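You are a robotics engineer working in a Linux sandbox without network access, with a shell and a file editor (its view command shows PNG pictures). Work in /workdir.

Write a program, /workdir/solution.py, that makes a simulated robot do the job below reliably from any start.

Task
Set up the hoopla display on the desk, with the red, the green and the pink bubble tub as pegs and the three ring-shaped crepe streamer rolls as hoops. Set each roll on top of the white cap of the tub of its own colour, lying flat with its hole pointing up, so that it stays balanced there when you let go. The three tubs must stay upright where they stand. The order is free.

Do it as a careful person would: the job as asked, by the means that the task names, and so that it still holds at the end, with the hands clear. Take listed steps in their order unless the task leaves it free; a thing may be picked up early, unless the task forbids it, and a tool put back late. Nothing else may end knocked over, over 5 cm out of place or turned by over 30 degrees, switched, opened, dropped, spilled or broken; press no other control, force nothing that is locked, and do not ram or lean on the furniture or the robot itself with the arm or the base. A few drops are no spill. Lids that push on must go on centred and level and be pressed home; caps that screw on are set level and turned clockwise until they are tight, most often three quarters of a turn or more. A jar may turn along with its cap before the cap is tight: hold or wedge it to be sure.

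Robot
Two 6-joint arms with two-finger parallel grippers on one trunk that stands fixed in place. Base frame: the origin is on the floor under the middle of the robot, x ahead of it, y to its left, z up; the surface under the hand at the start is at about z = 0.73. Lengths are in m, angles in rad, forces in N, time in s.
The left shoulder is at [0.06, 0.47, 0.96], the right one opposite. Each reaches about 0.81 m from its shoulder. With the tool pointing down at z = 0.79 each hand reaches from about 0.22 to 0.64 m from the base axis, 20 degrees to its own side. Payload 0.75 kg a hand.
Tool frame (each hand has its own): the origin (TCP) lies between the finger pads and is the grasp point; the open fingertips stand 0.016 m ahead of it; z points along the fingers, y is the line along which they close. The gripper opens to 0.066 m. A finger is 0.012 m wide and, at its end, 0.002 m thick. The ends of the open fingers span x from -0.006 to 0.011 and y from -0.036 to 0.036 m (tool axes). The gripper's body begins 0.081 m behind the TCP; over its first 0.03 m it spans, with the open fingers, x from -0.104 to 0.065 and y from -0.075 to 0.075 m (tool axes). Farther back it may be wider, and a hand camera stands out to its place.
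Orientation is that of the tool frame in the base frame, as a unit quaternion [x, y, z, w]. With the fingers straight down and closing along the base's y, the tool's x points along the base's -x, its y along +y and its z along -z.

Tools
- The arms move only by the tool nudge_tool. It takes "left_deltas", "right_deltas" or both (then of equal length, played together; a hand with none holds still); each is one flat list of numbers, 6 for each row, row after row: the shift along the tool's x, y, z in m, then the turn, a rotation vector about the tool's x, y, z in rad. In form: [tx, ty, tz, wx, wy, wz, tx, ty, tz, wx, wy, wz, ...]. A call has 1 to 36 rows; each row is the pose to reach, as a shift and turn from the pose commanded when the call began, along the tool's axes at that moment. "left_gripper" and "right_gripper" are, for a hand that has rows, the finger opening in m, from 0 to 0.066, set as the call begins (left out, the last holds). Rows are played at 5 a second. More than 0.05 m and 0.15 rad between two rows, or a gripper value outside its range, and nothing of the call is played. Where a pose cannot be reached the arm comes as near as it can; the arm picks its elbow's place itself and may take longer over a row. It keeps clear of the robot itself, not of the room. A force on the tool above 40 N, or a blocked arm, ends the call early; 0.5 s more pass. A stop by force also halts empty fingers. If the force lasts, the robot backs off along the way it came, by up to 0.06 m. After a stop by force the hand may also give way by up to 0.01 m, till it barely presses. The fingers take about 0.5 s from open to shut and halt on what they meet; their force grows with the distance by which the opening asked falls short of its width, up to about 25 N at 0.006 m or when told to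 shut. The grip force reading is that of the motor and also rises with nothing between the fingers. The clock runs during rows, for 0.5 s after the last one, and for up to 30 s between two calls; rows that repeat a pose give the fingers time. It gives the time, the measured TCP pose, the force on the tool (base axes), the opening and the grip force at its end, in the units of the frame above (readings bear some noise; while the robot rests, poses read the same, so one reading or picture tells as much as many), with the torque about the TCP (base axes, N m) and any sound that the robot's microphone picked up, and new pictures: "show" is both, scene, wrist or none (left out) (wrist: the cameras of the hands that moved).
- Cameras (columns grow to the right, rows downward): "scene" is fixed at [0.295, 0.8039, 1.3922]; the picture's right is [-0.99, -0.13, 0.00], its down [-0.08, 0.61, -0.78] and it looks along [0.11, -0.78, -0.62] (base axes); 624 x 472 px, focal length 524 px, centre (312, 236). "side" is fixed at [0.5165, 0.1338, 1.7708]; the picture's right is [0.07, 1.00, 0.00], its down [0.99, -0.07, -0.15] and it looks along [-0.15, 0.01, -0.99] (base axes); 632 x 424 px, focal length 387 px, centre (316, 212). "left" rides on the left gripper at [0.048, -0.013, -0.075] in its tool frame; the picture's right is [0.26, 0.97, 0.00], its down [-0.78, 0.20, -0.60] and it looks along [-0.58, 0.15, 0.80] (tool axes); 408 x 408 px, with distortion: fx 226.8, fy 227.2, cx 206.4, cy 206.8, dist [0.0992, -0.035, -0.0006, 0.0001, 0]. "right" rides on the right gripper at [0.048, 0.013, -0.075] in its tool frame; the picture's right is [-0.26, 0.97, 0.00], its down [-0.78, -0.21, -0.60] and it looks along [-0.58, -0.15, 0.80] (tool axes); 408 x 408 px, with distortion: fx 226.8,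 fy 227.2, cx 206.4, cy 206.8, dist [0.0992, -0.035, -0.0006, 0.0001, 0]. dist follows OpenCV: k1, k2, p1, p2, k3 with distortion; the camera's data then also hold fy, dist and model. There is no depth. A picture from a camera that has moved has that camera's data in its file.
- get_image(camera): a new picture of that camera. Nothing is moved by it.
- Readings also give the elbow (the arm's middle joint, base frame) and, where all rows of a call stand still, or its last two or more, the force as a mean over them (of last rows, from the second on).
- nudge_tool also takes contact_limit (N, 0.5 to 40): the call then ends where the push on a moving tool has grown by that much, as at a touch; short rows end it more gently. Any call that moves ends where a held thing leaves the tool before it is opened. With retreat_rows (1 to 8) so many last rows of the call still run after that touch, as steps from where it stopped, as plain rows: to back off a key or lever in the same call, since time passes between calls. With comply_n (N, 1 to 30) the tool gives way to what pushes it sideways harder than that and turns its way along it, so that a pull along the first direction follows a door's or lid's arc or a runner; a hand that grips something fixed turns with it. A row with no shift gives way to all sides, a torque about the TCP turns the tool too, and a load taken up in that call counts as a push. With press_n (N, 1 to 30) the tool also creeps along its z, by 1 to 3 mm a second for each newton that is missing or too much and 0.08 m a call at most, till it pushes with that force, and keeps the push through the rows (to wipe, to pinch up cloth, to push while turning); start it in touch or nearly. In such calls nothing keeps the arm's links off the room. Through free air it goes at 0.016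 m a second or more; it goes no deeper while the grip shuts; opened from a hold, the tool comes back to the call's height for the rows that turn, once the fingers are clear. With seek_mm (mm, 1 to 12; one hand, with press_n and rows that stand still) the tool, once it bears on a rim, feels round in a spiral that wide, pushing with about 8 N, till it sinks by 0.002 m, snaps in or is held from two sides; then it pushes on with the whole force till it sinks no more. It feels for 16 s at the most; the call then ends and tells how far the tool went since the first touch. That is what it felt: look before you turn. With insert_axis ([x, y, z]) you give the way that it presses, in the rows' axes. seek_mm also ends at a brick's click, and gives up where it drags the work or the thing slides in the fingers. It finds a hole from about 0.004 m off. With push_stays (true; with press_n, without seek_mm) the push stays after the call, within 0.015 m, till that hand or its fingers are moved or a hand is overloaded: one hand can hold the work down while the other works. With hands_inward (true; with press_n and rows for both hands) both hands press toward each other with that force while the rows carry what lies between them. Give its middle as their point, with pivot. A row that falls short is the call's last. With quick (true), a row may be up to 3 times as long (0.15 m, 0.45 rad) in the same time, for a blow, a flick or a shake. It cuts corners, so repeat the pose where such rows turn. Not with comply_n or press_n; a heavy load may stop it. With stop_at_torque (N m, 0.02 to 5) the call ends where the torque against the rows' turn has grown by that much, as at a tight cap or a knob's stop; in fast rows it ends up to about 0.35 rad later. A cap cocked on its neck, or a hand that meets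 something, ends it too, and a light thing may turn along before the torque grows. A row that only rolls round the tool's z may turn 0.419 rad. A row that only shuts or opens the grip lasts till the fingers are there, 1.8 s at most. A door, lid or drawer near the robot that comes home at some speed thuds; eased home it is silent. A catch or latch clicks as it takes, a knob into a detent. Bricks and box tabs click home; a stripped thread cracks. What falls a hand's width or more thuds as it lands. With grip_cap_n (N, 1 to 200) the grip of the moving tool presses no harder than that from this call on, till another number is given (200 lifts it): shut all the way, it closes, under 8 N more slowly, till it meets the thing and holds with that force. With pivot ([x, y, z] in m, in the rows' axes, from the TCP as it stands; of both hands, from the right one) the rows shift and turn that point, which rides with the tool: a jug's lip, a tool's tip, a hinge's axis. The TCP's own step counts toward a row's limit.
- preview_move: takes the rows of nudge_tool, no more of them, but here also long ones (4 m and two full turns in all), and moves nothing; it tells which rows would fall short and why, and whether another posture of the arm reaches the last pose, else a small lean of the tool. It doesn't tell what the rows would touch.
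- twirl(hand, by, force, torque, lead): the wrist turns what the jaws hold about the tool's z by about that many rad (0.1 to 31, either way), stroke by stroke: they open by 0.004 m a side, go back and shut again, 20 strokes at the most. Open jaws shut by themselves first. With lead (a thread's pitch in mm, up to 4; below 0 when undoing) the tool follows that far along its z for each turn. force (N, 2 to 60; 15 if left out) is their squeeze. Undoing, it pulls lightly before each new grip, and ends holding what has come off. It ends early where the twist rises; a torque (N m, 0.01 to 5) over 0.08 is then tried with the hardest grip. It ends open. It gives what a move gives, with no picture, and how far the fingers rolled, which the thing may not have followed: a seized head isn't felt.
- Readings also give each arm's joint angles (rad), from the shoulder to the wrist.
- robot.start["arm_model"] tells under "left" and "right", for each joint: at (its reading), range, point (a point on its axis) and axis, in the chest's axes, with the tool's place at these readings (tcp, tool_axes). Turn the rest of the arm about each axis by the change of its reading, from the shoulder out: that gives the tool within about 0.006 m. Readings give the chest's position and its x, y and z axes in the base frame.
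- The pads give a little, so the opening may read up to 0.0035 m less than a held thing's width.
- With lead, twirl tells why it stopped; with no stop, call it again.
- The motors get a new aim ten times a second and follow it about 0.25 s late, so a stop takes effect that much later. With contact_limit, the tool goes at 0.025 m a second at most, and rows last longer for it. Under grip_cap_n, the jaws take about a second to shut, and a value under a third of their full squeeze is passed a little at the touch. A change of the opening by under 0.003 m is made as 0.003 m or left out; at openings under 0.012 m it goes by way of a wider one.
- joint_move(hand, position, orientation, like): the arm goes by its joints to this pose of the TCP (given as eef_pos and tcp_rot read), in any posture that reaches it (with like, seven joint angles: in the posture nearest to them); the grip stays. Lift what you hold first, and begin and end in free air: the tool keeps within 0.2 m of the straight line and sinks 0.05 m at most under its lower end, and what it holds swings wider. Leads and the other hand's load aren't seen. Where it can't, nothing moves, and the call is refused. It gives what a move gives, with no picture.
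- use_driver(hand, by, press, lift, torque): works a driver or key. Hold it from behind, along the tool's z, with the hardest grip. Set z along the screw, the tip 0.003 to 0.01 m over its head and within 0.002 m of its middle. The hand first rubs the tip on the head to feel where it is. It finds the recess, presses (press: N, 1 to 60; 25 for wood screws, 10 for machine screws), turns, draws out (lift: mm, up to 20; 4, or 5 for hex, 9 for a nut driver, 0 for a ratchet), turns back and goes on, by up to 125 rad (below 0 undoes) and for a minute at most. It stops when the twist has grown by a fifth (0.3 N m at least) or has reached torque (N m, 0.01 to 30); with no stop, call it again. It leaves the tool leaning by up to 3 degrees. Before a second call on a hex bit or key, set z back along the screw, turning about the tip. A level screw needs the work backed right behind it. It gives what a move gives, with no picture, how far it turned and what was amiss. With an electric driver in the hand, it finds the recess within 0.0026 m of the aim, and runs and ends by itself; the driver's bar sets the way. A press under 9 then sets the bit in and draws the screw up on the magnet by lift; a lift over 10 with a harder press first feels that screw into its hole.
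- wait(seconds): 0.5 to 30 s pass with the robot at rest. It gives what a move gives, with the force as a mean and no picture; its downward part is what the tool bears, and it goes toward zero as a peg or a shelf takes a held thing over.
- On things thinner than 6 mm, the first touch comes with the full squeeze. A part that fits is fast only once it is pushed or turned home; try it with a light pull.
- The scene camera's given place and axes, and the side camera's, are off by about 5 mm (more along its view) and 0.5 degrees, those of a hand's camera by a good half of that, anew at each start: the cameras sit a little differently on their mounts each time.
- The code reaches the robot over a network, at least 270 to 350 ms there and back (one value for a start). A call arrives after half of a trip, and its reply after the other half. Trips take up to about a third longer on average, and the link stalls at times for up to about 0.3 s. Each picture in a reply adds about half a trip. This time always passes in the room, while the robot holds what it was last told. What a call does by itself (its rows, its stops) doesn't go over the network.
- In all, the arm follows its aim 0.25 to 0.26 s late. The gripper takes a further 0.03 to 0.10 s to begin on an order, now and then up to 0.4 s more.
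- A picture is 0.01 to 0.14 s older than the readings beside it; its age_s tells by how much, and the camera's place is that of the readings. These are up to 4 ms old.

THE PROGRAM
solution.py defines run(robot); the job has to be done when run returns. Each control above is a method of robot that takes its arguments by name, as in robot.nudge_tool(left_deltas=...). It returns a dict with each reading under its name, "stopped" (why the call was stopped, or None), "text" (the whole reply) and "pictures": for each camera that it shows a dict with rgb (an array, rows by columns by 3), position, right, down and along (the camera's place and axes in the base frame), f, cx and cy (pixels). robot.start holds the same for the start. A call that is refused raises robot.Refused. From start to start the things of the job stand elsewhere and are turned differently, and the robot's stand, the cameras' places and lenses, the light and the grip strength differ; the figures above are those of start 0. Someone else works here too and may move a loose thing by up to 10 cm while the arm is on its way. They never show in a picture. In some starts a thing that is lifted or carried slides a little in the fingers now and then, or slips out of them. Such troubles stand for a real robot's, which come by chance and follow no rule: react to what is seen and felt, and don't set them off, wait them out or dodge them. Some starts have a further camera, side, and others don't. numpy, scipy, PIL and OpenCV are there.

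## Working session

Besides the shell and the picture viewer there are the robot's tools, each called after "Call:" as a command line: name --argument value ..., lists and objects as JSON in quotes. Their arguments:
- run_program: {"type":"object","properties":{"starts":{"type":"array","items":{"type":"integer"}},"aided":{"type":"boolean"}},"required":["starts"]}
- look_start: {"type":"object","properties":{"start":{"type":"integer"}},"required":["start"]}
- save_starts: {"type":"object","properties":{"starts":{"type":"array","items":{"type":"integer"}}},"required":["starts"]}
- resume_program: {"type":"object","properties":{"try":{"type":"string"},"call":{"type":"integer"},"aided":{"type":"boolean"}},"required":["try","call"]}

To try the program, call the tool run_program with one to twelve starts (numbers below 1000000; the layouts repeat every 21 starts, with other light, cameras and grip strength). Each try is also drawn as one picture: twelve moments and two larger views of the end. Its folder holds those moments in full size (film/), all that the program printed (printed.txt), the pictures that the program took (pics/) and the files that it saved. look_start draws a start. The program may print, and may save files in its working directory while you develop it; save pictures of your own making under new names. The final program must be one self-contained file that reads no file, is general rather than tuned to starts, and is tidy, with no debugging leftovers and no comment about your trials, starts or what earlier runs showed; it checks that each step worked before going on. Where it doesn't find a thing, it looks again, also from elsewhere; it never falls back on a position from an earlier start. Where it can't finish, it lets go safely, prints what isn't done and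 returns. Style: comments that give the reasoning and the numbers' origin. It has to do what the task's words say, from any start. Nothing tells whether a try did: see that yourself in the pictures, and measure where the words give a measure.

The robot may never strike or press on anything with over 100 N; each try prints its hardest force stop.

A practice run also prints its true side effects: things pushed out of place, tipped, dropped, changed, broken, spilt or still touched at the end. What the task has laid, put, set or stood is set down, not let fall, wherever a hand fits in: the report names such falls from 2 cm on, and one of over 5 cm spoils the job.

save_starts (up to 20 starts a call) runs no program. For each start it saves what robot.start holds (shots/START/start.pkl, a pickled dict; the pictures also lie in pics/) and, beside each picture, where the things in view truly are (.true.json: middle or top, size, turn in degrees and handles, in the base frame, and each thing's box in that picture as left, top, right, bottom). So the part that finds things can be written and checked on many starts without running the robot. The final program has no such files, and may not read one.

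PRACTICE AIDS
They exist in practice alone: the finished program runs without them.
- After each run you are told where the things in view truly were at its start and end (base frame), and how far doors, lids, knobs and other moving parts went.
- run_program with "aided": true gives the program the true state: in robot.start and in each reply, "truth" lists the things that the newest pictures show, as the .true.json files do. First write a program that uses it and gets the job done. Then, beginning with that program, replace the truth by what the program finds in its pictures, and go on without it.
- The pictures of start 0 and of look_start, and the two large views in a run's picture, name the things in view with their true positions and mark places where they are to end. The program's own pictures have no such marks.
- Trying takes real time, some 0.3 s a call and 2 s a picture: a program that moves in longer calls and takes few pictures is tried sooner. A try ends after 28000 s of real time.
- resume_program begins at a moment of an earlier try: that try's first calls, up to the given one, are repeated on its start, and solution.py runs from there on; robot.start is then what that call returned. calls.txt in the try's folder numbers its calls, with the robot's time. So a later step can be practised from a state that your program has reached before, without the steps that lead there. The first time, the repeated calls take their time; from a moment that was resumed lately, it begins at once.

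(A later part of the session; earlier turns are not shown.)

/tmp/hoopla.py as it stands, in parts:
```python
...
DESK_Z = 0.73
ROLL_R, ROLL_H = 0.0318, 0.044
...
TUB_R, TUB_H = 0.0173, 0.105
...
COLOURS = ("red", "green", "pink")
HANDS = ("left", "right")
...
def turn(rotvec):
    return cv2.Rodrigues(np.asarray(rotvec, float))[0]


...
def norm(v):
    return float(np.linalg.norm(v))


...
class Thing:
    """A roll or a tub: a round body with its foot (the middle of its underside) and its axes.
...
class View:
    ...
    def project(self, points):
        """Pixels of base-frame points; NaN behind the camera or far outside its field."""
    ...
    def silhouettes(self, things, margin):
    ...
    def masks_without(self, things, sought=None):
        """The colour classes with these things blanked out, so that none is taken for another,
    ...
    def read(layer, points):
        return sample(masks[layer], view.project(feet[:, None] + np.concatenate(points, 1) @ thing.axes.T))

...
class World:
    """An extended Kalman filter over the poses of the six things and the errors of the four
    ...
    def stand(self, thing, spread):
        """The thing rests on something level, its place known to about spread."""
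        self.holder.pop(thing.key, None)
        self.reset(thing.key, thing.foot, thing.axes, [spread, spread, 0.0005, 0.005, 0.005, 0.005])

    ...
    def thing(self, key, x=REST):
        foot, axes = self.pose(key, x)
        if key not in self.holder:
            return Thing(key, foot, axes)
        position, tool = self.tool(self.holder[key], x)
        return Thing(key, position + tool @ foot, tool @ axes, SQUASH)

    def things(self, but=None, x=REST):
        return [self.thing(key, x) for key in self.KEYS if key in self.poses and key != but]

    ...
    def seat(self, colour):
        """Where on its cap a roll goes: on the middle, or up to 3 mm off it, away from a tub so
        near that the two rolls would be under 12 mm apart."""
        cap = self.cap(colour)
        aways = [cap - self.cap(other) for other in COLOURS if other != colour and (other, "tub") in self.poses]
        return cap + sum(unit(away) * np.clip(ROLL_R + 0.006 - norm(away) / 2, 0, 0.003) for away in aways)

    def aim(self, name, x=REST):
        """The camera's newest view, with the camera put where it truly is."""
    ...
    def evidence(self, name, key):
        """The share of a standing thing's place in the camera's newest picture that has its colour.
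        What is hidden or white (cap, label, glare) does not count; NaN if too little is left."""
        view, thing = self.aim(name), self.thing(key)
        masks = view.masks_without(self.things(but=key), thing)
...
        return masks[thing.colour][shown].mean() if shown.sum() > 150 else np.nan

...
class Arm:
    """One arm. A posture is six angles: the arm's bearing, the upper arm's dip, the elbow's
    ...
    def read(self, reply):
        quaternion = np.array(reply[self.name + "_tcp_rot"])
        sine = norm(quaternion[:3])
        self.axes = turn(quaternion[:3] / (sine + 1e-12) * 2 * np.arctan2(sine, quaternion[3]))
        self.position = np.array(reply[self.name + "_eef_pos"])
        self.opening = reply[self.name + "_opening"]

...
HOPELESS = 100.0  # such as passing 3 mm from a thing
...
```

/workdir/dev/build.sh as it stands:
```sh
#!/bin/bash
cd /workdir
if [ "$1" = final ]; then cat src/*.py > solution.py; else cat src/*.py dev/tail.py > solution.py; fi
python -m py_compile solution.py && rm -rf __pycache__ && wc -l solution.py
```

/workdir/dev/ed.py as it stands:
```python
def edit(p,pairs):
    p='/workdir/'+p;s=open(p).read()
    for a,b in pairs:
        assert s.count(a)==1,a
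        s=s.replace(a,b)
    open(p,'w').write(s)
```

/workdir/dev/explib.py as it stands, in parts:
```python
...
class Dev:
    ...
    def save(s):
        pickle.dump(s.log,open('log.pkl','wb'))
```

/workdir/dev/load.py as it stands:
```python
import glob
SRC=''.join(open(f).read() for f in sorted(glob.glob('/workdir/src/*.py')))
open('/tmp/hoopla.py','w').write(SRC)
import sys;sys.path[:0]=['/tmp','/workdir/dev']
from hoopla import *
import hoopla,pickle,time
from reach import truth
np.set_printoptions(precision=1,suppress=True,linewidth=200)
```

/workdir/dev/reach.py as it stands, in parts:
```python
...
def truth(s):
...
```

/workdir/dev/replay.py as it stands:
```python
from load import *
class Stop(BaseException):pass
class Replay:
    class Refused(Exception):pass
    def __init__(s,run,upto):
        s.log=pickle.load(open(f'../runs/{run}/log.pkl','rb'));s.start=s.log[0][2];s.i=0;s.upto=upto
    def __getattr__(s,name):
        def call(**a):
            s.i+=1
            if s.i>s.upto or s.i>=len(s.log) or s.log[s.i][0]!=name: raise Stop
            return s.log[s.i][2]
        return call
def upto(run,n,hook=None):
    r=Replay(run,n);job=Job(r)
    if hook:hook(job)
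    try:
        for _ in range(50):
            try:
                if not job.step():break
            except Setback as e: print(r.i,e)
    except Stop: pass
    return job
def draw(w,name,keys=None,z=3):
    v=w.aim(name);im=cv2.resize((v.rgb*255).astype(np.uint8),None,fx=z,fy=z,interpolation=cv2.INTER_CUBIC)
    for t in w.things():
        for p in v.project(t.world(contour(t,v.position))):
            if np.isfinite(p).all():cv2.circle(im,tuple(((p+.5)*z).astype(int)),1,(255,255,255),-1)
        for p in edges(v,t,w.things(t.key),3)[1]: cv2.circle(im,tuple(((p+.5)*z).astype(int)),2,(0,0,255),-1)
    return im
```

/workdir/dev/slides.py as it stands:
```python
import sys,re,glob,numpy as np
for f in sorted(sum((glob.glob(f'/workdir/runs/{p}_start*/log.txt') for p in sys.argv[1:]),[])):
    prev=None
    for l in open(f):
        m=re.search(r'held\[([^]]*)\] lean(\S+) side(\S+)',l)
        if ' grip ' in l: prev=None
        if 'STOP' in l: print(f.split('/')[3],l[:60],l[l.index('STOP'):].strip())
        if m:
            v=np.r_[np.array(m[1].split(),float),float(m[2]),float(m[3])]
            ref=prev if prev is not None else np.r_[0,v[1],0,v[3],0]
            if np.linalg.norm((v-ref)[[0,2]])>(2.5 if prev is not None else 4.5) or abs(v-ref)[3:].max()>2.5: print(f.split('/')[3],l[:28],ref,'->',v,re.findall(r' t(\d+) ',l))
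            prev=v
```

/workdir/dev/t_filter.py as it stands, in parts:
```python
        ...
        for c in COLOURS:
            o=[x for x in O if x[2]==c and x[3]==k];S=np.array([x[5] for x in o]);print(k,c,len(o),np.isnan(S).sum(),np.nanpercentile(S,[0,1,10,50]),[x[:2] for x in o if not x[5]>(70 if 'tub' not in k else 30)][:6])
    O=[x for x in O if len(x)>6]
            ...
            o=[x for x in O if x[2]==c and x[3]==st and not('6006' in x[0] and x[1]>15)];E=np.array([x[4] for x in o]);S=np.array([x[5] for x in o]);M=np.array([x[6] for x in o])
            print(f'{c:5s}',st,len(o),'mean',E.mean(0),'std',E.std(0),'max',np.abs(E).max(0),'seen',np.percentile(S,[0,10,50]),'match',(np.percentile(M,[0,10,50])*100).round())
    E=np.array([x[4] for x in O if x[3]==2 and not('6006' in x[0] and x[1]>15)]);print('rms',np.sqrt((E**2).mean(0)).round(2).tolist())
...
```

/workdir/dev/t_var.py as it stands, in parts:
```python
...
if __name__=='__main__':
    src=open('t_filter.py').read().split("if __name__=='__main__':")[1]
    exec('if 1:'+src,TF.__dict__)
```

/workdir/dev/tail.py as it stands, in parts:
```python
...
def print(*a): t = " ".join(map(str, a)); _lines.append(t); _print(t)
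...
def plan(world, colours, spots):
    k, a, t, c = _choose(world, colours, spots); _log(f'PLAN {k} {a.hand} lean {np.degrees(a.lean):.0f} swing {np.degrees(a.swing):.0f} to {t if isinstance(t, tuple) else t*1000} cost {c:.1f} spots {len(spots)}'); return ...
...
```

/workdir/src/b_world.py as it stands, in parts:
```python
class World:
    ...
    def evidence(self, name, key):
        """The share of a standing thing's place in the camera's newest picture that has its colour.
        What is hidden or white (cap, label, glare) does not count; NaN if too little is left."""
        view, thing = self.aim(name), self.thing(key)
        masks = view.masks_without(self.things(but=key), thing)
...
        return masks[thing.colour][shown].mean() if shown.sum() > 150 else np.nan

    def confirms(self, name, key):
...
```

Call:
run_program --starts '[522176,656052,349852,534528,758851,150839,800391,353659,28559,308763,572222,395149]' --aided true

```text
start 522176: the program ran to its end; ended at 258 s after 81 calls; force stops 0; side effects: none; picture: runs/011_start522176/film.png
truly, at the start (base frame, m): crepe streamer roll middle [0.475, 0.11, 0.752], turned -4.0 degrees; bubble tub middle [0.374, 0.058, 0.782], turned -110.0 degrees; crepe streamer roll middle [0.295, -0.012, 0.752], turned -16.0 degrees; bubble tub middle [0.581, 0.075, 0.782], turned 81.0 degrees; crepe streamer roll middle [0.363, -0.122, 0.752], turned -157.0 degrees; bubble tub middle [0.617, -0.179, 0.782], turned 45.0 degrees; ribbon spool middle [0.623, 0.21, 0.743], turned -90.0 degrees
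truly, at the end (base frame, m): crepe streamer roll middle [0.374, 0.056, 0.857], turned 16.0 degrees; bubble tub middle [0.374, 0.058, 0.782], turned -110.0 degrees; crepe streamer roll middle [0.583, 0.075, 0.857], turned -41.0 degrees; bubble tub middle [0.581, 0.075, 0.782], turned 81.0 degrees; crepe streamer roll middle [0.616, -0.177, 0.857], turned 96.0 degrees; bubble tub middle [0.617, -0.179, 0.782], turned 45.0 degrees
MOVED ('pink', 'roll') [-15.   61.5   0. ]
Planning anew: what the hand was making for has been moved.
All three rolls stand on their tubs.

start 656052: the program ran to its end; ended at 164 s after 57 calls; force stops 0; side effects: none; picture: runs/011_start656052/film.png
truly, at the start (base frame, m): crepe streamer roll middle [0.488, 0.082, 0.752], turned 21.0 degrees; bubble tub middle [0.524, -0.102, 0.782], turned 70.0 degrees; crepe streamer roll middle [0.484, -0.197, 0.752], turned -77.0 degrees; bubble tub middle [0.572, -0.196, 0.782], turned -175.0 degrees; crepe streamer roll middle [0.342, -0.251, 0.752], turned -94.0 degrees; bubble tub middle [0.667, -0.303, 0.782], turned 91.0 degrees; ribbon spool middle [0.67, 0.077, 0.743], turned -90.0 degrees
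truly, at the end (base frame, m): crepe streamer roll middle [0.523, -0.101, 0.857], turned 7.0 degrees; bubble tub middle [0.524, -0.102, 0.782], turned 70.0 degrees; crepe streamer roll middle [0.572, -0.195, 0.857], turned -79.0 degrees; bubble tub middle [0.572, -0.196, 0.782], turned -175.0 degrees; crepe streamer roll middle [0.667, -0.302, 0.857], turned -109.0 degrees; bubble tub middle [0.667, -0.303, 0.782], turned 91.0 degrees
truly, parts that move: second chair seat turns from 0 (shut) to 360 (open) degrees: 0 at the start, 0 to 0 on the way, 0 at the end
All three rolls stand on their tubs.

start 349852: the program ran to its end; ended at 168 s after 59 calls; force stops 0; side effects: none; picture: runs/011_start349852/film.png
truly, at the start (base frame, m): crepe streamer roll middle [0.565, -0.045, 0.752], turned 76.0 degrees; bubble tub middle [0.279, -0.158, 0.782], turned -96.0 degrees; crepe streamer roll middle [0.333, -0.334, 0.752], turned -117.0 degrees; bubble tub middle [0.564, -0.276, 0.782], turned 60.0 degrees; crepe streamer roll middle [0.478, -0.349, 0.752], turned 164.0 degrees; bubble tub middle [0.491, -0.265, 0.782], turned 54.0 degrees
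truly, at the end (base frame, m): crepe streamer roll middle [0.276, -0.161, 0.857], turned 91.0 degrees; bubble tub middle [0.279, -0.158, 0.782], turned -96.0 degrees; crepe streamer roll middle [0.564, -0.276, 0.857], turned -5.0 degrees; bubble tub middle [0.564, -0.276, 0.782], turned 60.0 degrees; crepe streamer roll middle [0.49, -0.266, 0.857], turned 156.0 degrees; bubble tub middle [0.491, -0.265, 0.782], turned 54.0 degrees
truly, parts that move: second chair seat turns from 0 (shut) to 360 (open) degrees: 0 at the start, 0 to 0 on the way, 0 at the end
All three rolls stand on their tubs.

start 534528: the program ran to its end; ended at 164 s after 56 calls; force stops 0; side effects: none; picture: runs/011_start534528/film.png
truly, at the start (base frame, m): crepe streamer roll middle [0.45, 0.359, 0.752], turned -52.0 degrees; bubble tub middle [0.528, 0.169, 0.782], turned -173.0 degrees; crepe streamer roll middle [0.38, 0.08, 0.752], turned 49.0 degrees; bubble tub middle [0.633, 0.136, 0.782], turned -126.0 degrees; crepe streamer roll middle [0.389, -0.148, 0.752], turned 74.0 degrees; bubble tub middle [0.551, 0.064, 0.782], turned 111.0 degrees
truly, at the end (base frame, m): crepe streamer roll middle [0.528, 0.168, 0.857], turned -70.0 degrees; bubble tub middle [0.528, 0.169, 0.782], turned -173.0 degrees; crepe streamer roll middle [0.633, 0.133, 0.857], turned 73.0 degrees; bubble tub middle [0.633, 0.136, 0.782], turned -126.0 degrees; crepe streamer roll middle [0.551, 0.064, 0.857], turned 96.0 degrees; bubble tub middle [0.551, 0.064, 0.782], turned 111.0 degrees
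truly, parts that move: second chair seat turns from 0 (shut) to 360 (open) degrees: 0 at the start, 0 to 0 on the way, 0 at the end
All three rolls stand on their tubs.

start 758851: the program ran to its end; ended at 188 s after 61 calls; force stops 0; side effects: none; picture: runs/011_start758851/film.png
truly, at the start (base frame, m): crepe streamer roll middle [0.391, 0.198, 0.752], turned -78.0 degrees; bubble tub middle [0.268, 0.226, 0.782], turned 115.0 degrees; crepe streamer roll middle [0.325, -0.083, 0.752], turned 48.0 degrees; bubble tub middle [0.356, 0.035, 0.782], turned 13.0 degrees; crepe streamer roll middle [0.303, -0.196, 0.752], turned 33.0 degrees; bubble tub middle [0.419, -0.127, 0.782], turned -89.0 degrees; ribbon spool middle [0.546, 0.21, 0.743], turned -90.0 degrees
truly, at the end (base frame, m): crepe streamer roll middle [0.265, 0.225, 0.857], turned 150.0 degrees; bubble tub middle [0.268, 0.226, 0.782], turned 115.0 degrees; crepe streamer roll middle [0.356, 0.034, 0.857], turned 25.0 degrees; bubble tub middle [0.356, 0.035, 0.782], turned 13.0 degrees; crepe streamer roll middle [0.42, -0.126, 0.857], turned -48.0 degrees; bubble tub middle [0.419, -0.127, 0.782], turned -89.0 degrees
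All three rolls stand on their tubs.

start 150839: the program ran to its end; ended at 193 s after 64 calls; force stops 0; side effects: none; picture: runs/011_start150839/film.png
truly, at the start (base frame, m): crepe streamer roll middle [0.535, 0.037, 0.752], turned 82.0 degrees; bubble tub middle [0.289, 0.074, 0.782], turned 161.0 degrees; crepe streamer roll middle [0.337, -0.07, 0.752], turned 52.0 degrees; bubble tub middle [0.537, -0.056, 0.782], turned 65.0 degrees; crepe streamer roll middle [0.298, -0.337, 0.752], turned 69.0 degrees; bubble tub middle [0.469, -0.269, 0.782], turned -14.0 degrees
truly, at the end (base frame, m): crepe streamer roll middle [0.29, 0.075, 0.857], turned 64.0 degrees; bubble tub middle [0.289, 0.074, 0.782], turned 161.0 degrees; crepe streamer roll middle [0.536, -0.057, 0.857], turned 39.0 degrees; bubble tub middle [0.537, -0.056, 0.782], turned 65.0 degrees; crepe streamer roll middle [0.467, -0.268, 0.857], turned -48.0 degrees; bubble tub middle [0.469, -0.269, 0.782], turned -14.0 degrees
truly, parts that move: second chair seat turns from 0 (shut) to 360 (open) degrees: 0 at the start, 0 to 0 on the way, 0 at the end
MOVED ('green', 'roll') [52.5 42.   0. ]
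Planning anew: what the hand was making for has been moved.
All three rolls stand on their tubs.

start 800391: the program ran to its end; ended at 162 s after 56 calls; force stops 0; side effects: none; picture: runs/011_start800391/film.png
truly, at the start (base frame, m): crepe streamer roll middle [0.566, 0.31, 0.752], turned -123.0 degrees; bubble tub middle [0.493, 0.223, 0.782], turned -121.0 degrees; crepe streamer roll middle [0.474, 0.057, 0.752], turned -96.0 degrees; bubble tub middle [0.663, 0.132, 0.782], turned -113.0 degrees; crepe streamer roll middle [0.371, -0.249, 0.752], turned 133.0 degrees; bubble tub middle [0.563, -0.184, 0.782], turned 93.0 degrees
truly, at the end (base frame, m): crepe streamer roll middle [0.492, 0.222, 0.857], turned -117.0 degrees; bubble tub middle [0.493, 0.223, 0.782], turned -121.0 degrees; crepe streamer roll middle [0.662, 0.133, 0.857], turned -76.0 degrees; bubble tub middle [0.663, 0.132, 0.782], turned -113.0 degrees; crepe streamer roll middle [0.562, -0.183, 0.857], turned 129.0 degrees; bubble tub middle [0.563, -0.184, 0.782], turned 93.0 degrees
truly, parts that move: second chair seat turns from 0 (shut) to 360 (open) degrees: 0 at the start, 0 to 0 on the way, 0 at the end
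All three rolls stand on their tubs.

start 353659: the program ran to its end; ended at 186 s after 61 calls; force stops 0; side effects: none; picture: runs/011_start353659/film.png
truly, at the start (base frame, m): crepe streamer roll middle [0.476, 0.026, 0.752], turned -38.0 degrees; bubble tub middle [0.346, 0.074, 0.782], turned -148.0 degrees; crepe streamer roll middle [0.409, -0.184, 0.752], turned 109.0 degrees; bubble tub middle [0.618, -0.156, 0.782], turned 165.0 degrees; crepe streamer roll middle [0.55, -0.241, 0.752], turned 167.0 degrees; bubble tub middle [0.668, -0.309, 0.782], turned 144.0 degrees; ribbon spool middle [0.67, 0.12, 0.743], turned -90.0 degrees
truly, at the end (base frame, m): crepe streamer roll middle [0.345, 0.074, 0.857], turned -50.0 degrees; bubble tub middle [0.346, 0.074, 0.782], turned -149.0 degrees; crepe streamer roll middle [0.619, -0.156, 0.857], turned 98.0 degrees; bubble tub middle [0.618, -0.156, 0.782], turned 165.0 degrees; crepe streamer roll middle [0.667, -0.308, 0.857], turned 155.0 degrees; bubble tub middle [0.668, -0.309, 0.782], turned 144.0 degrees
truly, parts that move: second chair seat turns from 0 (shut) to 360 (open) degrees: 0 at the start, 0 to 0 on the way, 0 at the end
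MOVED ('red', 'roll') [55.5 67.5  0. ]
Planning anew: what the hand was making for has been moved.
All three rolls stand on their tubs.

start 28559: the program ran to its end; ended at 213 s after 74 calls; force stops 0; side effects: none; picture: runs/011_start28559/film.png
truly, at the start (base frame, m): crepe streamer roll middle [0.509, 0.042, 0.752], turned -50.0 degrees; bubble tub middle [0.371, -0.015, 0.782], turned 157.0 degrees; crepe streamer roll middle [0.48, -0.178, 0.752], turned 20.0 degrees; bubble tub middle [0.615, -0.102, 0.782], turned 23.0 degrees; crepe streamer roll middle [0.397, -0.388, 0.752], turned -98.0 degrees; bubble tub middle [0.547, -0.389, 0.782], turned 145.0 degrees; ribbon spool middle [0.67, 0.088, 0.743], turned -90.0 degrees
truly, at the end (base frame, m): crepe streamer roll middle [0.372, -0.013, 0.857], turned -62.0 degrees; bubble tub middle [0.371, -0.015, 0.782], turned 157.0 degrees; crepe streamer roll middle [0.614, -0.104, 0.857], turned 19.0 degrees; bubble tub middle [0.615, -0.102, 0.782], turned 23.0 degrees; crepe streamer roll middle [0.546, -0.386, 0.857], turned -101.0 degrees; bubble tub middle [0.547, -0.389, 0.782], turned 144.0 degrees
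truly, parts that move: second chair seat turns from 0 (shut) to 360 (open) degrees: 0 at the start, 0 to 0 on the way, 0 at the end
FORGET ('green', 'tub')
All three rolls stand on their tubs.

start 308763: the program ran to its end; ended at 247 s after 79 calls; force stops 0; side effects: none; picture: runs/011_start308763/film.png
truly, at the start (base frame, m): crepe streamer roll middle [0.398, 0.245, 0.752], turned 22.0 degrees; bubble tub middle [0.328, 0.385, 0.782], turned -93.0 degrees; crepe streamer roll middle [0.401, 0.093, 0.752], turned 45.0 degrees; bubble tub middle [0.701, 0.217, 0.782], turned -141.0 degrees; crepe streamer roll middle [0.49, -0.157, 0.752], turned -45.0 degrees; bubble tub middle [0.544, 0.106, 0.782], turned -176.0 degrees
truly, at the end (base frame, m): crepe streamer roll middle [0.326, 0.386, 0.857], turned 36.0 degrees; bubble tub middle [0.328, 0.385, 0.782], turned -93.0 degrees; crepe streamer roll middle [0.699, 0.216, 0.857], turned 78.0 degrees; bubble tub middle [0.701, 0.217, 0.782], turned -141.0 degrees; crepe streamer roll middle [0.544, 0.107, 0.857], turned -6.0 degrees; bubble tub middle [0.544, 0.106, 0.782], turned -176.0 degrees
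truly, parts that move: second chair seat turns from 0 (shut) to 360 (open) degrees: 0 at the start, 0 to 0 on the way, 0 at the end
MOVED ('green', 'roll') [-60. -21.   0.]
Planning anew: what the hand was making for has been moved.
All three rolls stand on their tubs.

start 572222: the program ran to its end; ended at 170 s after 58 calls; force stops 0; side effects: none; picture: runs/011_start572222/film.png
truly, at the start (base frame, m): crepe streamer roll middle [0.491, 0.158, 0.752], turned 103.0 degrees; bubble tub middle [0.379, 0.253, 0.782], turned 126.0 degrees; crepe streamer roll middle [0.374, 0.063, 0.752], turned -172.0 degrees; bubble tub middle [0.522, -0.019, 0.782], turned 78.0 degrees; crepe streamer roll middle [0.376, -0.061, 0.752], turned -7.0 degrees; bubble tub middle [0.653, -0.131, 0.782], turned 149.0 degrees; ribbon spool middle [0.67, 0.289, 0.743], turned -90.0 degrees
truly, at the end (base frame, m): crepe streamer roll middle [0.378, 0.252, 0.857], turned 27.0 degrees; bubble tub middle [0.379, 0.253, 0.782], turned 126.0 degrees; crepe streamer roll middle [0.521, -0.02, 0.857], turned 177.0 degrees; bubble tub middle [0.522, -0.019, 0.782], turned 78.0 degrees; crepe streamer roll middle [0.652, -0.13, 0.857], turned -36.0 degrees; bubble tub middle [0.653, -0.131, 0.782], turned 149.0 degrees
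All three rolls stand on their tubs.

start 395149: the program ran to its end; ended at 190 s after 64 calls; force stops 0; side effects: none; picture: runs/011_start395149/film.png
truly, at the start (base frame, m): crepe streamer roll middle [0.565, -0.045, 0.752], turned 76.0 degrees; bubble tub middle [0.279, -0.158, 0.782], turned -96.0 degrees; crepe streamer roll middle [0.333, -0.334, 0.752], turned -117.0 degrees; bubble tub middle [0.564, -0.276, 0.782], turned 60.0 degrees; crepe streamer roll middle [0.478, -0.349, 0.752], turned 164.0 degrees; bubble tub middle [0.491, -0.265, 0.782], turned 54.0 degrees
truly, at the end (base frame, m): crepe streamer roll middle [0.278, -0.157, 0.857], turned 92.0 degrees; bubble tub middle [0.279, -0.158, 0.782], turned -96.0 degrees; crepe streamer roll middle [0.565, -0.276, 0.857], turned -2.0 degrees; bubble tub middle [0.564, -0.276, 0.782], turned 60.0 degrees; crepe streamer roll middle [0.491, -0.265, 0.857], turned 159.0 degrees; bubble tub middle [0.491, -0.265, 0.782], turned 54.0 degrees
truly, parts that move: second chair seat turns from 0 (shut) to 360 (open) degrees: 0 at the start, 0 to 0 on the way, 0 at the end
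MOVED ('green', 'roll') [  3.  -58.5   0. ]
Planning anew: what the hand was making for has been moved.
All three rolls stand on their tubs.
```

```bash
cd /workdir/dev && python stats.py 011 | head -4; python slides.py 011 | cut -c1-200; grep -n -B3 -A14 FORGET ../runs/011_start28559/log.txt | cut -c1-75; cat > v5.py <<'EOF'
from replay import *
from PIL import Image
out=[]
_f=World.forget
def f(w,k):
    t=w.thing(k);v=w.aim('scene');print(k,w.evidence('scene',k));u=v.project(t.middle).astype(int);sl=np.s_[max(0,u[1]-50):u[1]+50,max(0,u[0]-50):u[0]+50]
    m=v.masks_without(w.things(but=k),t)
    A=(v.rgb*255).astype(np.uint8)[sl];B=(np.dstack([v.silhouettes([t],-.002),m['green'],m['hidden']+m['white']>0])*255).astype(np.uint8)[sl]
    out.append(cv2.resize(np.concatenate([A,B],1),None,fx=4,fy=4,interpolation=0));_f(w,k)
World.forget=f
upto('011_start28559',80)
Image.fromarray(out[0]).save('../m.png')
EOF
python v5.py
```

```text
36 off(2) est.err(3) miss(3) lean probes
[-0.3  0.2  0.   0.1  0.5 -1.4  0.2  1.4 32.5  1.4]
[1.2 1.3 0.8 0.8 0.9 0.8 1.  0.8 5.6 0.5]
[ 4.   3.1  1.8  2.5  3.2  2.7  2.2  3.3 45.4  3. ]
011_start349852  46 t=140.5 r steer    n 7 p [ 3.2 -2.3 -0.  33.3 -0.2] -> [ 4.9 -2.1  2.4 31.5 -0.4] ['2', '0']
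011_start534528  45 t=138.1 l withdraw n20 p [ 0.   1.2  0.  30.9  0. ] -> [ 2.9  1.2  5.6 30.9  0.3] ['3', '0']
011_start758851  13 t= 47.7 l steer    n45 p [-1.3  3.6  1.2 20.1  0.4] -> [-3.6  5.   2.4 20.1  0.7] ['4', '0']
58- 61 t=178.7 r withdraw n13 p[ 568.9 -133.2  916.4] trk[-1.7 -0.7 -4.1] F
59- 62 t=182.0 r withdraw n10 p[ 534.8 -154.3  942.4] trk[-0.1  0.7 -0.1] F
60- 63 t=187.1 r park     n21 p[ 338.8 -470.5 1079.9] trk[-1.4 -0.5 -0.1] F
61:FORGET ('green', 'tub')
62- 66 t=193.9 l park     n23 p[ 159.2  208.4 1088.5] trk[-0.3 -2.5  8.5] F
63- 67 t=199.3 r park     n23 p[ 161.  -208.3 1082.2] trk[0.4 0.9 2.2] F8 o
64- 70 t=205.2 l survey   n18 p[ 403.   366.3 1013.6] trk[-1.9  2.2 -6.4] F
65- 72 t=208.6 l survey   n10 p[ 335.6  237.4 1021.4] trk[ 0.5 -0.5  1.4] F
66- 74 t=213.1 l park     n15 p[ 341.7  469.7 1077.1] trk[ 1.5 -0.3 -2.9] F
67-All three rolls stand on their tubs.
('green', 'tub') 0.01923077
```

View /workdir/m.png

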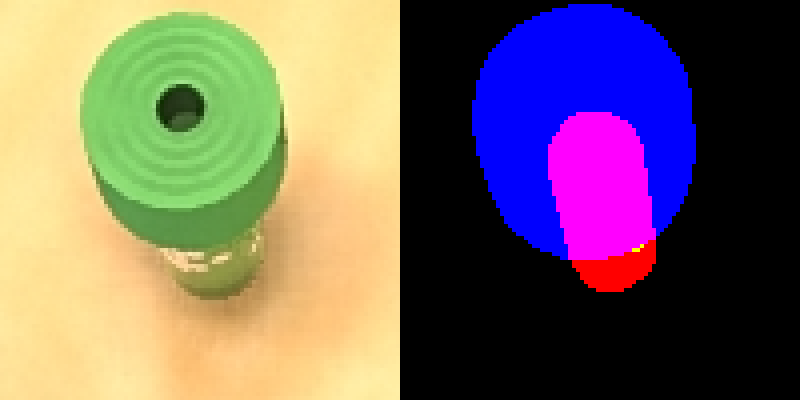

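```bash
cd /workdir/dev && python - <<'EOF'
from ed import edit
edit('src/b_world.py',[('''        What is hidden or white (cap, label, glare) does not count; NaN if too little is left."""''','''        What is hidden or white (cap, label, glare) does not count; NaN if under a third is left."""'''),
('''        shown = view.silhouettes([thing], -0.002) & (masks["hidden"] + masks["white"] == 0)
        return masks[thing.colour][shown].mean() if shown.sum() > 150 else np.nan
''','''        place = view.silhouettes([thing], -0.002)
        shown = place & (masks[thing.colour] >= masks["hidden"] + masks["white"])
        return masks[thing.colour][shown].mean() if shown.sum() > place.sum() / 3 else np.nan
''')])
s=open('t_filter.py').read()
s=s.replace("'seen',np.percentile(S,[0,10,50])","'seen',np.isnan(S).sum(),np.nanpercentile(S,[0,10,50])").replace("if not x[5]>(70 if 'tub' not in k else 30)","if (x[5]<45 if 'tub' in k else not x[5]>70)")
open('t_filter.py','w').write(s)
EOF
export OMP_NUM_THREADS=1 OPENBLAS_NUM_THREADS=1; python t_filter.py 007 008 009 010 011 | cut -c1-250
```

```text
pick red 183 0 [  8.5  86.5 100.  100. ] [('007_start11', 57), ('008_start7', 7)]
pick green 192 0 [  0.  91. 100. 100.] [('008_start14', 22), ('009_start7007', 22)]
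pick pink 196 0 [ 87.4  88.   99.9 100. ] []
after red 53 0 [ 99.8  99.9 100.  100. ] []
after green 56 0 [100. 100. 100. 100.] []
after pink 58 0 [ 85.   93.5 100.  100. ] []
sceneroll red 112 0 [ 95.9  99.5 100.  100. ] []
sceneroll green 123 0 [ 99.   99.6 100.  100. ] []
sceneroll pink 123 1 [ 90.1  98.3  99.9 100. ] [('010_start739959', 62)]
scenetub red 123 6 [48.8 49.8 63.8 83.7] []
scenetub green 121 9 [49.8 56.2 70.4 93.2] []
scenetub pink 123 9 [44.7 51.5 64.5 89.2] [('011_start758851', 60)]
sideroll red 112 0 [ 88.5  91.7  98.  100. ] []
sideroll green 123 0 [ 98.5  99.5 100.  100. ] []
sideroll pink 123 0 [ 90.7  97.9  99.8 100. ] []
red   0 52 mean [ 0.1 -0.2  0.1] std [1.3 1.8 1.1] max [4.  7.9 3.1] seen 11 [45.6 55.8 71.4] match [-14.  17.  37.]
red   1 52 mean [0.1 0.  0.3] std [0.9 0.7 1. ] max [3.6 1.7 4.1] seen 5 [50.6 57.5 81.7] match [ 1. 19. 31.]
red   2 59 mean [0.2 0.2 0.2] std [0.9 0.8 0.8] max [3.6 2.6 2. ] seen 11 [43.1 60.9 82.5] match [-3. 12. 27.]
red   3 52 mean [0.3 0.4 0.7] std [1.1 1.  0.8] max [3.7 3.1 2.5] seen 22 [47.5 63.6 83.4] match [-3.  7. 22.]
green 0 52 mean [-0.1  0.1 -0.3] std [1.  0.8 1. ] max [3.8 2.8 3.5] seen 14 [22.6 71.1 95.1] match [ 0. 22. 38.]
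green 1 52 mean [-0.1  0.  -0.2] std [0.6 0.5 0.9] max [2.1 1.2 2.7] seen 8 [34.7 67.8 95.6] match [-14.  11.  34.]
green 2 53 mean [-0.1  0.1 -0.2] std [0.6 0.6 0.8] max [2.2 2.4 3. ] seen 8 [64.  89.  97.2] match [ 6. 21. 34.]
green 3 52 mean [-0.1  0.2  0.3] std [0.7 0.7 1. ] max [1.8 2.4 3.1] seen 11 [59.  85.3 98.9] match [ 8. 22. 29.]
pink  0 52 mean [-0.1 -0.1 -0.3] std [1.1 1.  1. ] max [2.3 3.3 3.4] seen 9 [31.8 61.5 93.3] match [19. 25. 38.]
pink  1 52 mean [-0.1 -0.  -0.3] std [0.7 0.5 0.9] max [1.9 1.6 2.7] seen 7 [52.8 79.8 97.1] match [ 6. 25. 36.]
pink  2 55 mean [-0.2  0.1 -0.4] std [0.8 0.5 1. ] max [2.2 1.2 2.7] seen 14 [50.  86.8 98.6] match [12. 19. 31.]
pink  3 52 mean [-0.2 -0.   0.3] std [0.8 0.6 1. ] max [2.4 1.2 2.6] seen 26 [44.8 79.9 98.1] match [ 9. 16. 25.]
rms [0.78, 0.67, 0.92]
```

```bash
cd /workdir/dev && cat t_plan.py; sed -n 1,25p reach.py; python - <<'EOF'
from load import *
D=[];R=[];T=[]
for n in range(21):
    d,o=truth(n);k=list(o)
    R+=[o[x] for x in k if x[0]=='roll'];T+=[o[x] for x in k if x[0]=='tub']
    D.append([min(norm(np.array(o[a])-o[b]) for a in k for b in k if a<b and sorted((a[0],b[0]))==kk) for kk in(['roll','roll'],['roll','tub'],['tub','tub'])])
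print(np.min(D,0)*1000)
for P in(R,T):
    P=np.array(P);s=np.minimum(np.hypot(P[:,0]-.06,P[:,1]-.47),np.hypot(P[:,0]-.06,P[:,1]+.47));print(P.min(0)*1000,P.max(0)*1000,np.sort(s)[[0,1,-3,-2,-1]]*1000)
EOF
```

```text
"""Plans only: teleports rolls as planned, on the real start pictures' spots."""
from load import *
import copy
def sim(n,shove=None,rng=None):
    d,o=truth(n);arms={h:Arm(d,h) for h in HANDS};w=World(arms)
    w.update('scene',d['pictures']['scene']);w.discover('scene',d['pictures']['scene'],.55);w.update('scene',d['pictures']['scene'])
    for (k,c),xy in o.items():
        if (c,k) not in w.poses: w.stand(Thing((c,k),np.r_[xy,DESK_Z]),.01)
    spots=w.free_spots()
    if shove:
        key=rng.choice([k for k in w.KEYS if k[1]==shove]);key=tuple(map(str,key));T=w.thing(key)
        for _ in range(200):
            a=rng.uniform(0,7);f=T.foot+rng.uniform(.04,.1)*np.array([np.cos(a),np.sin(a),0])
            if .27<f[0]<.72 and abs(f[1])<.46 and all(norm((f-U.foot)[:2])>U.radius+T.radius+.015 for U in w.things(key)): w.stand(Thing(key,f),.01);break
    left=list(COLOURS);out=[];worst=0
    for _ in range(7):
        if not left:break
        k,a,t,c=plan(w,left,spots);worst=max(worst,c)
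        out.append(f"{k[0][0]}:{a.hand[0]}{np.degrees(a.lean):.0f}/{np.degrees(a.swing):.0f}{'' if isinstance(t,tuple) else '>'+str((t[:2]*100).round())}={c:.1f}")
        if c>=HOPELESS: left.remove(k[0]);out[-1]+='!!';continue
        w.stand(Thing(k,w.seat(k[0]) if isinstance(t,tuple) else t),.01)
        if isinstance(t,tuple): left.remove(k[0])
    tubs=[w.cap(c) for c in COLOURS]
    return worst,f"{n} spots {len(spots)} tubgap {min(norm(a-b) for a,b in itertools.combinations(tubs,2))*1000:.0f} "+' '.join(out)+(f' {key} {f[:2]*1000}' if shove else '')
if __name__=='__main__':
    if sys.argv[1]=='-':
        for n in range(21): t0=time.time();print(sim(n)[1],round(time.time()-t0,1),flush=True)
    else:
        rng=np.random.default_rng(int(sys.argv[2]));W=[]
        for r in range(int(sys.argv[3])):
            for n in range(21):
                c,s=sim(n,sys.argv[1],rng);W.append(c)
                if c>30:print(s,flush=True)
        print(np.percentile(W,[50,80,90,95]),(np.array(W)>=HOPELESS).mean())
import pickle,json,glob,numpy as np
from PIL import Image
import cv2
def truth(s):
    d=pickle.load(open(f'/workdir/shots/{s}/start.pkl','rb'))
    out={}
    p=d['pictures']['scene']; rgb=p['rgb']
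    for t in json.load(open(f'/workdir/shots/{s}/pics/000_scene.true.json'))['things']:
        if t['name'] not in('bubble tub','crepe streamer roll'): continue
        l,tp,r,b=t['box']
        hsv=cv2.cvtColor(rgb[tp:b,l:r],cv2.COLOR_RGB2HSV).reshape(-1,3).astype(int)
        g=((hsv[:,0]>40)&(hsv[:,0]<80)&(hsv[:,1]>80)).sum()
        rd=(((hsv[:,0]<6)|(hsv[:,0]>174))&(hsv[:,1]>170)).sum()
        pk=((hsv[:,0]>160)&(hsv[:,1]>60)&(hsv[:,1]<=170)).sum()
        c=['green','red','pink'][int(np.argmax([g,rd,pk]))]
        k=('tub' if 'tub' in t['name'] else 'roll',c)
        assert k not in out,(s,k)
        out[k]=np.array(t['centre'][:2])
    return d,out
if __name__=='__main__':
  for s in range(21):
    d,o=truth(s)
    line=f'{s:2d} '
    for c in('red','green','pink'):
        ds=[np.linalg.norm(o[k,c]-np.array([.06,y])) for y in(.47,-.47) for k in('roll','tub')]
[102.6  78.   69.5]
[ 287. -435.] [624. 359.] [272.6 305.  642.7 660.  664.3]
[ 268. -389.] [701. 385.] [281.2 320.6 694.8 695.9 698.1]
```

```bash
cd /workdir/dev && cat > t_synth.py <<'EOF'
"""Planner on made-up layouts within the envelope of the real ones, optionally with one roll shoved."""
from load import *
import multiprocessing as mp
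BASE=[truth(n) for n in range(21)]
SP=np.array([[x, y, DESK_Z] for x in np.linspace(0.3, 0.54, 9) for y in np.linspace(-0.15, 0.15, 11)])[11:]
def sd(p):return min(np.hypot(p[0]-.06,p[1]-y) for y in(.47,-.47))
def layout(seed,shove):
    rng=np.random.default_rng(seed);d,o=BASE[seed%21]
    while 1:
        P={(c,k):xy+rng.normal(0,.045,2) for (k,c),xy in o.items()}
        if all((.28<p[0]<.63 and sd(p)<.67 and abs(p[1])<.44) if k[1]=='roll' else (.26<p[0]<.71 and sd(p)<.7 and abs(p[1])<.4) for k,p in P.items()) and all(norm(P[a]-P[b])>[.068,.077,.1][(a[1]=='roll')+(b[1]=='roll')] for a,b in itertools.combinations(P,2)):break
    if shove:
        key=(COLOURS[seed//21%3],'roll')
        for _ in range(200):
            a=rng.uniform(0,7);f=P[key]+rng.uniform(.04,.1)*np.array([np.cos(a),np.sin(a)])
            if .27<f[0] and sd(f)<.7 and abs(f[1])<.46 and all(norm(f-p)>ROLL_R+(ROLL_R if k[1]=='roll' else TUB_R)+.015 for k,p in P.items() if k!=key):P[key]=f;break
    return d,P
def sim(seed):
    d,P=layout(seed,sys.argv[1]=='roll');w=World({h:Arm(d,h) for h in HANDS})
    rng=np.random.default_rng(seed)
    for h in HANDS: w.poses[h]=rng.normal(0,.004,3),turn(rng.normal(0,.03,3))
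    for k,p in P.items():w.stand(Thing(k,np.r_[p,DESK_Z]),.01)
    left=list(COLOURS);out=[];worst=0
    for _ in range(7):
        if not left:break
        k,a,t,c=plan(w,left,SP);worst=max(worst,c)
        out.append(f"{k[0][0]}:{a.hand[0]}{np.degrees(a.lean):.0f}/{np.degrees(a.swing):.0f}{'' if isinstance(t,tuple) else '>'}={c:.0f}")
        if c>=HOPELESS: left.remove(k[0]);continue
        w.stand(Thing(k,w.seat(k[0]) if isinstance(t,tuple) else t),.01)
        if isinstance(t,tuple): left.remove(k[0])
    return worst+1000*bool(left),f"{seed} "+' '.join(out)+' | '+' '.join(f'{k[0][0]}{k[1][0]}{p[0]*1000:.0f},{p[1]*1000:.0f}' for k,p in sorted(P.items()))
if __name__=='__main__':
    with mp.Pool() as Pl: R=Pl.map(sim,range(int(sys.argv[2]),int(sys.argv[3])))
    W=np.array([r[0] for r in R])
    for c,s in R:
        if c>=HOPELESS:print(s)
    print(np.percentile(W,[50,80,90,95]),(W>=HOPELESS).sum(),len(W))
EOF
export OMP_NUM_THREADS=1 OPENBLAS_NUM_THREADS=1; time python t_synth.py - 0 210;  python t_synth.py roll 210 420
```

```text
[2.7 7.2 8.  9.6] 0 210
306 g:r45/40=110 r:r33/0=0 p:r33/130=3 | gr578,-255 gt633,-185 pr288,-247 pt632,-329 rr446,56 rt511,-202
310 g:r27/0=1 p:r21/90=4 r:l33/-40=863 | gr326,-36 gt377,81 pr288,-233 pt401,-160 rr404,190 rt319,198
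[ 2.6  6.4  8.5 10.3] 2 210
real	4m49.560s
user	8m9.720s
sys	0m45.003s
```

```bash
cd /workdir/dev && cat > inject.py <<'EOF'


# ======== fault injection, development only ========
class _Drop:
    """Opens the fingers once while a roll is carried, then shuts them on nothing."""
    def __init__(s, robot):
        s.r, s.start, s.Refused, s.armed, s.done = robot, robot.start, robot.Refused, 0, False
        x = next(t for t in robot.start['truth'] if 'crepe' in t['name'])['centre'][0]
        s.mode = {415: 0.03, 517: 0.08, 525: 0.14, 388: 'way', 522: 'way', 478: 0.05}.get(round(x * 1000), 0.03)
    def get_image(s, **a): return s.r.get_image(**a)
    def nudge_tool(s, **a):
        h = 'left' if 'left_deltas' in a else 'right'
        if s.armed and not s.done:
            s.armed += 1
            if s.armed == (3 if s.mode == 'way' else 2):
                rows = np.array(a[h + '_deltas']).reshape(-1, 6); s.done = True
                n = len(rows) // 2 if s.mode == 'way' else int((np.linalg.norm(rows[:, :3], axis=1) < s.mode).sum()) + 1
                s.r.nudge_tool(**{h + '_deltas': rows[:n].ravel().tolist()})
                s.r.nudge_tool(**{h + '_deltas': [0.0] * 24, h + '_gripper': 0.066})
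                r = dict(s.r.nudge_tool(**{h + '_deltas': [0.0] * 24, h + '_gripper': 0.0})); r['stopped'] = 'the held thing left the tool'
                print('DROPPED', s.mode); return r
        if a.get(h + '_gripper') == 0: s.armed = s.armed or 1
        return s.r.nudge_tool(**a)
_run2 = run
def run(robot): _run2(_Drop(robot))
EOF
./build.sh && cat inject.py >> ../solution.py
```

```text
1118 solution.py
```

Call:
run_program --starts '[1,2,4,7,8,10]' --aided true

```text
start 1: the program ran to its end; ended at 214 s after 72 calls; force stops 0; side effects: none; picture: runs/012_start1/film.png
truly, at the start (base frame, m): crepe streamer roll middle [0.415, 0.228, 0.752], turned 108.0 degrees; bubble tub middle [0.349, 0.094, 0.782], turned -11.0 degrees; crepe streamer roll middle [0.371, -0.078, 0.752], turned 0.0 degrees; bubble tub middle [0.493, 0.051, 0.782], turned 89.0 degrees; crepe streamer roll middle [0.434, -0.159, 0.752], turned 80.0 degrees; bubble tub middle [0.607, -0.135, 0.782], turned -179.0 degrees; ribbon spool middle [0.554, 0.21, 0.743], turned -90.0 degrees
truly, at the end (base frame, m): crepe streamer roll middle [0.35, 0.093, 0.857], turned 91.0 degrees; bubble tub middle [0.349, 0.094, 0.782], turned -11.0 degrees; crepe streamer roll middle [0.494, 0.049, 0.857], turned 3.0 degrees; bubble tub middle [0.493, 0.051, 0.782], turned 89.0 degrees; crepe streamer roll middle [0.607, -0.133, 0.857], turned 75.0 degrees; bubble tub middle [0.607, -0.135, 0.782], turned -179.0 degrees
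FORGET ('green', 'roll')
Planning anew: the green roll is not seen where it was.
DROPPED 0.03
Planning anew: the held thing left the tool.
MOVED ('pink', 'tub') [12. 39.  0.]
All three rolls stand on their tubs.

start 2: the program ran to its end; ended at 206 s after 73 calls; force stops 0; side effects: none; picture: runs/012_start2/film.png
truly, at the start (base frame, m): crepe streamer roll middle [0.517, 0.086, 0.752], turned 44.0 degrees; bubble tub middle [0.38, 0.117, 0.782], turned 172.0 degrees; crepe streamer roll middle [0.496, -0.188, 0.752], turned -155.0 degrees; bubble tub middle [0.579, 0.008, 0.782], turned 94.0 degrees; crepe streamer roll middle [0.454, -0.376, 0.752], turned 146.0 degrees; bubble tub middle [0.657, -0.327, 0.782], turned 49.0 degrees; ribbon spool middle [0.67, 0.134, 0.743], turned -90.0 degrees
truly, at the end (base frame, m): crepe streamer roll middle [0.379, 0.118, 0.857], turned 73.0 degrees; bubble tub middle [0.38, 0.117, 0.782], turned 172.0 degrees; crepe streamer roll middle [0.575, 0.008, 0.857], turned -137.0 degrees; bubble tub middle [0.579, 0.008, 0.782], turned 94.0 degrees; crepe streamer roll middle [0.658, -0.329, 0.857], turned 152.0 degrees; bubble tub middle [0.657, -0.327, 0.782], turned 49.0 degrees
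truly, parts that move: second chair seat turns from 0 (shut) to 360 (open) degrees: 0 at the start, 0 to 0 on the way, 0 at the end
DROPPED 0.08
FORGET ('pink', 'roll')
Planning anew: the pink roll is not in the fingers.
All three rolls stand on their tubs.

start 4: the program ran to its end; ended at 205 s after 70 calls; force stops 0; side effects: none; picture: runs/012_start4/film.png
truly, at the start (base frame, m): crepe streamer roll middle [0.525, 0.221, 0.752], turned -81.0 degrees; bubble tub middle [0.434, 0.167, 0.782], turned 27.0 degrees; crepe streamer roll middle [0.361, -0.004, 0.752], turned -46.0 degrees; bubble tub middle [0.481, 0.012, 0.782], turned -127.0 degrees; crepe streamer roll middle [0.542, -0.218, 0.752], turned 84.0 degrees; bubble tub middle [0.612, -0.141, 0.782], turned 109.0 degrees
truly, at the end (base frame, m): crepe streamer roll middle [0.434, 0.169, 0.857], turned -35.0 degrees; bubble tub middle [0.434, 0.167, 0.782], turned 27.0 degrees; crepe streamer roll middle [0.479, 0.011, 0.857], turned -34.0 degrees; bubble tub middle [0.481, 0.012, 0.782], turned -127.0 degrees; crepe streamer roll middle [0.611, -0.14, 0.857], turned 86.0 degrees; bubble tub middle [0.612, -0.141, 0.782], turned 109.0 degrees
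truly, parts that move: second chair seat turns from 0 (shut) to 360 (open) degrees: 0 at the start, 0 to 0 on the way, 0 at the end
DROPPED 0.14
FORGET ('green', 'roll')
Planning anew: the green roll is not in the fingers.
All three rolls stand on their tubs.

start 7: the program ran to its end; ended at 240 s after 79 calls; force stops 0; side effects: none; picture: runs/012_start7/film.png
truly, at the start (base frame, m): crepe streamer roll middle [0.388, 0.2, 0.752], turned -168.0 degrees; bubble tub middle [0.463, 0.031, 0.782], turned -130.0 degrees; crepe streamer roll middle [0.42, -0.051, 0.752], turned -151.0 degrees; bubble tub middle [0.65, -0.101, 0.782], turned -41.0 degrees; crepe streamer roll middle [0.287, -0.165, 0.752], turned 168.0 degrees; bubble tub middle [0.527, -0.126, 0.782], turned 22.0 degrees
truly, at the end (base frame, m): crepe streamer roll middle [0.463, 0.03, 0.857], turned 178.0 degrees; bubble tub middle [0.463, 0.031, 0.782], turned -129.0 degrees; crepe streamer roll middle [0.649, -0.102, 0.857], turned -169.0 degrees; bubble tub middle [0.65, -0.101, 0.782], turned -41.0 degrees; crepe streamer roll middle [0.528, -0.126, 0.857], turned 35.0 degrees; bubble tub middle [0.527, -0.126, 0.782], turned 22.0 degrees
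MOVED ('red', 'roll') [ 18.  -49.5   0. ]
Planning anew: what the hand was making for has been moved.
DROPPED way
FORGET ('red', 'roll')
Planning anew: the red roll is not in the fingers.
All three rolls stand on their tubs.

start 8: the program ran to its end; ended at 213 s after 72 calls; force stops 0; side effects: streamer tipped; picture: runs/012_start8/film.png
truly, at the start (base frame, m): crepe streamer roll middle [0.522, 0.173, 0.752], turned 15.0 degrees; bubble tub middle [0.335, 0.069, 0.782], turned 52.0 degrees; crepe streamer roll middle [0.381, 0.204, 0.752], turned 99.0 degrees; bubble tub middle [0.642, 0.152, 0.782], turned -136.0 degrees; crepe streamer roll middle [0.323, -0.086, 0.752], turned 179.0 degrees; bubble tub middle [0.577, -0.158, 0.782], turned -106.0 degrees
truly, at the end (base frame, m): crepe streamer roll middle [0.336, 0.067, 0.857], turned -7.0 degrees; bubble tub middle [0.335, 0.069, 0.782], turned 52.0 degrees; crepe streamer roll middle [0.64, 0.153, 0.857], turned 20.0 degrees; bubble tub middle [0.642, 0.152, 0.782], turned -136.0 degrees; crepe streamer roll middle [0.574, -0.158, 0.857], turned 134.0 degrees; bubble tub middle [0.577, -0.158, 0.782], turned -106.0 degrees
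truly, parts that move: second chair seat turns from 0 (shut) to 360 (open) degrees: 0 at the start, 0 to 0 on the way, 0 at the end
DROPPED way
FORGET ('green', 'roll')
Planning anew: the green roll is not in the fingers.
Planning anew: the way in is not as free as it seemed.
All three rolls stand on their tubs.

start 10: the program ran to its end; ended at 215 s after 71 calls; force stops 0; side effects: none; picture: runs/012_start10/film.png
truly, at the start (base frame, m): crepe streamer roll middle [0.478, 0.01, 0.752], turned -124.0 degrees; bubble tub middle [0.384, -0.097, 0.782], turned 28.0 degrees; crepe streamer roll middle [0.491, -0.137, 0.752], turned -1.0 degrees; bubble tub middle [0.596, -0.083, 0.782], turned 149.0 degrees; crepe streamer roll middle [0.427, -0.238, 0.752], turned -34.0 degrees; bubble tub middle [0.601, -0.303, 0.782], turned 173.0 degrees; ribbon spool middle [0.72, 0.093, 0.743], turned -90.0 degrees
truly, at the end (base frame, m): crepe streamer roll middle [0.385, -0.095, 0.857], turned -137.0 degrees; bubble tub middle [0.384, -0.097, 0.782], turned 28.0 degrees; crepe streamer roll middle [0.593, -0.08, 0.857], turned -37.0 degrees; bubble tub middle [0.596, -0.083, 0.782], turned 149.0 degrees; crepe streamer roll middle [0.6, -0.304, 0.857], turned -50.0 degrees; bubble tub middle [0.601, -0.303, 0.782], turned 174.0 degrees
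truly, parts that move: second chair seat turns from 0 (shut) to 360 (open) degrees: 0 at the start, 0 to 0 on the way, 0 at the end
DROPPED 0.05
FORGET ('pink', 'roll')
Planning anew: the pink roll is not in the fingers.
All three rolls stand on their tubs.
```

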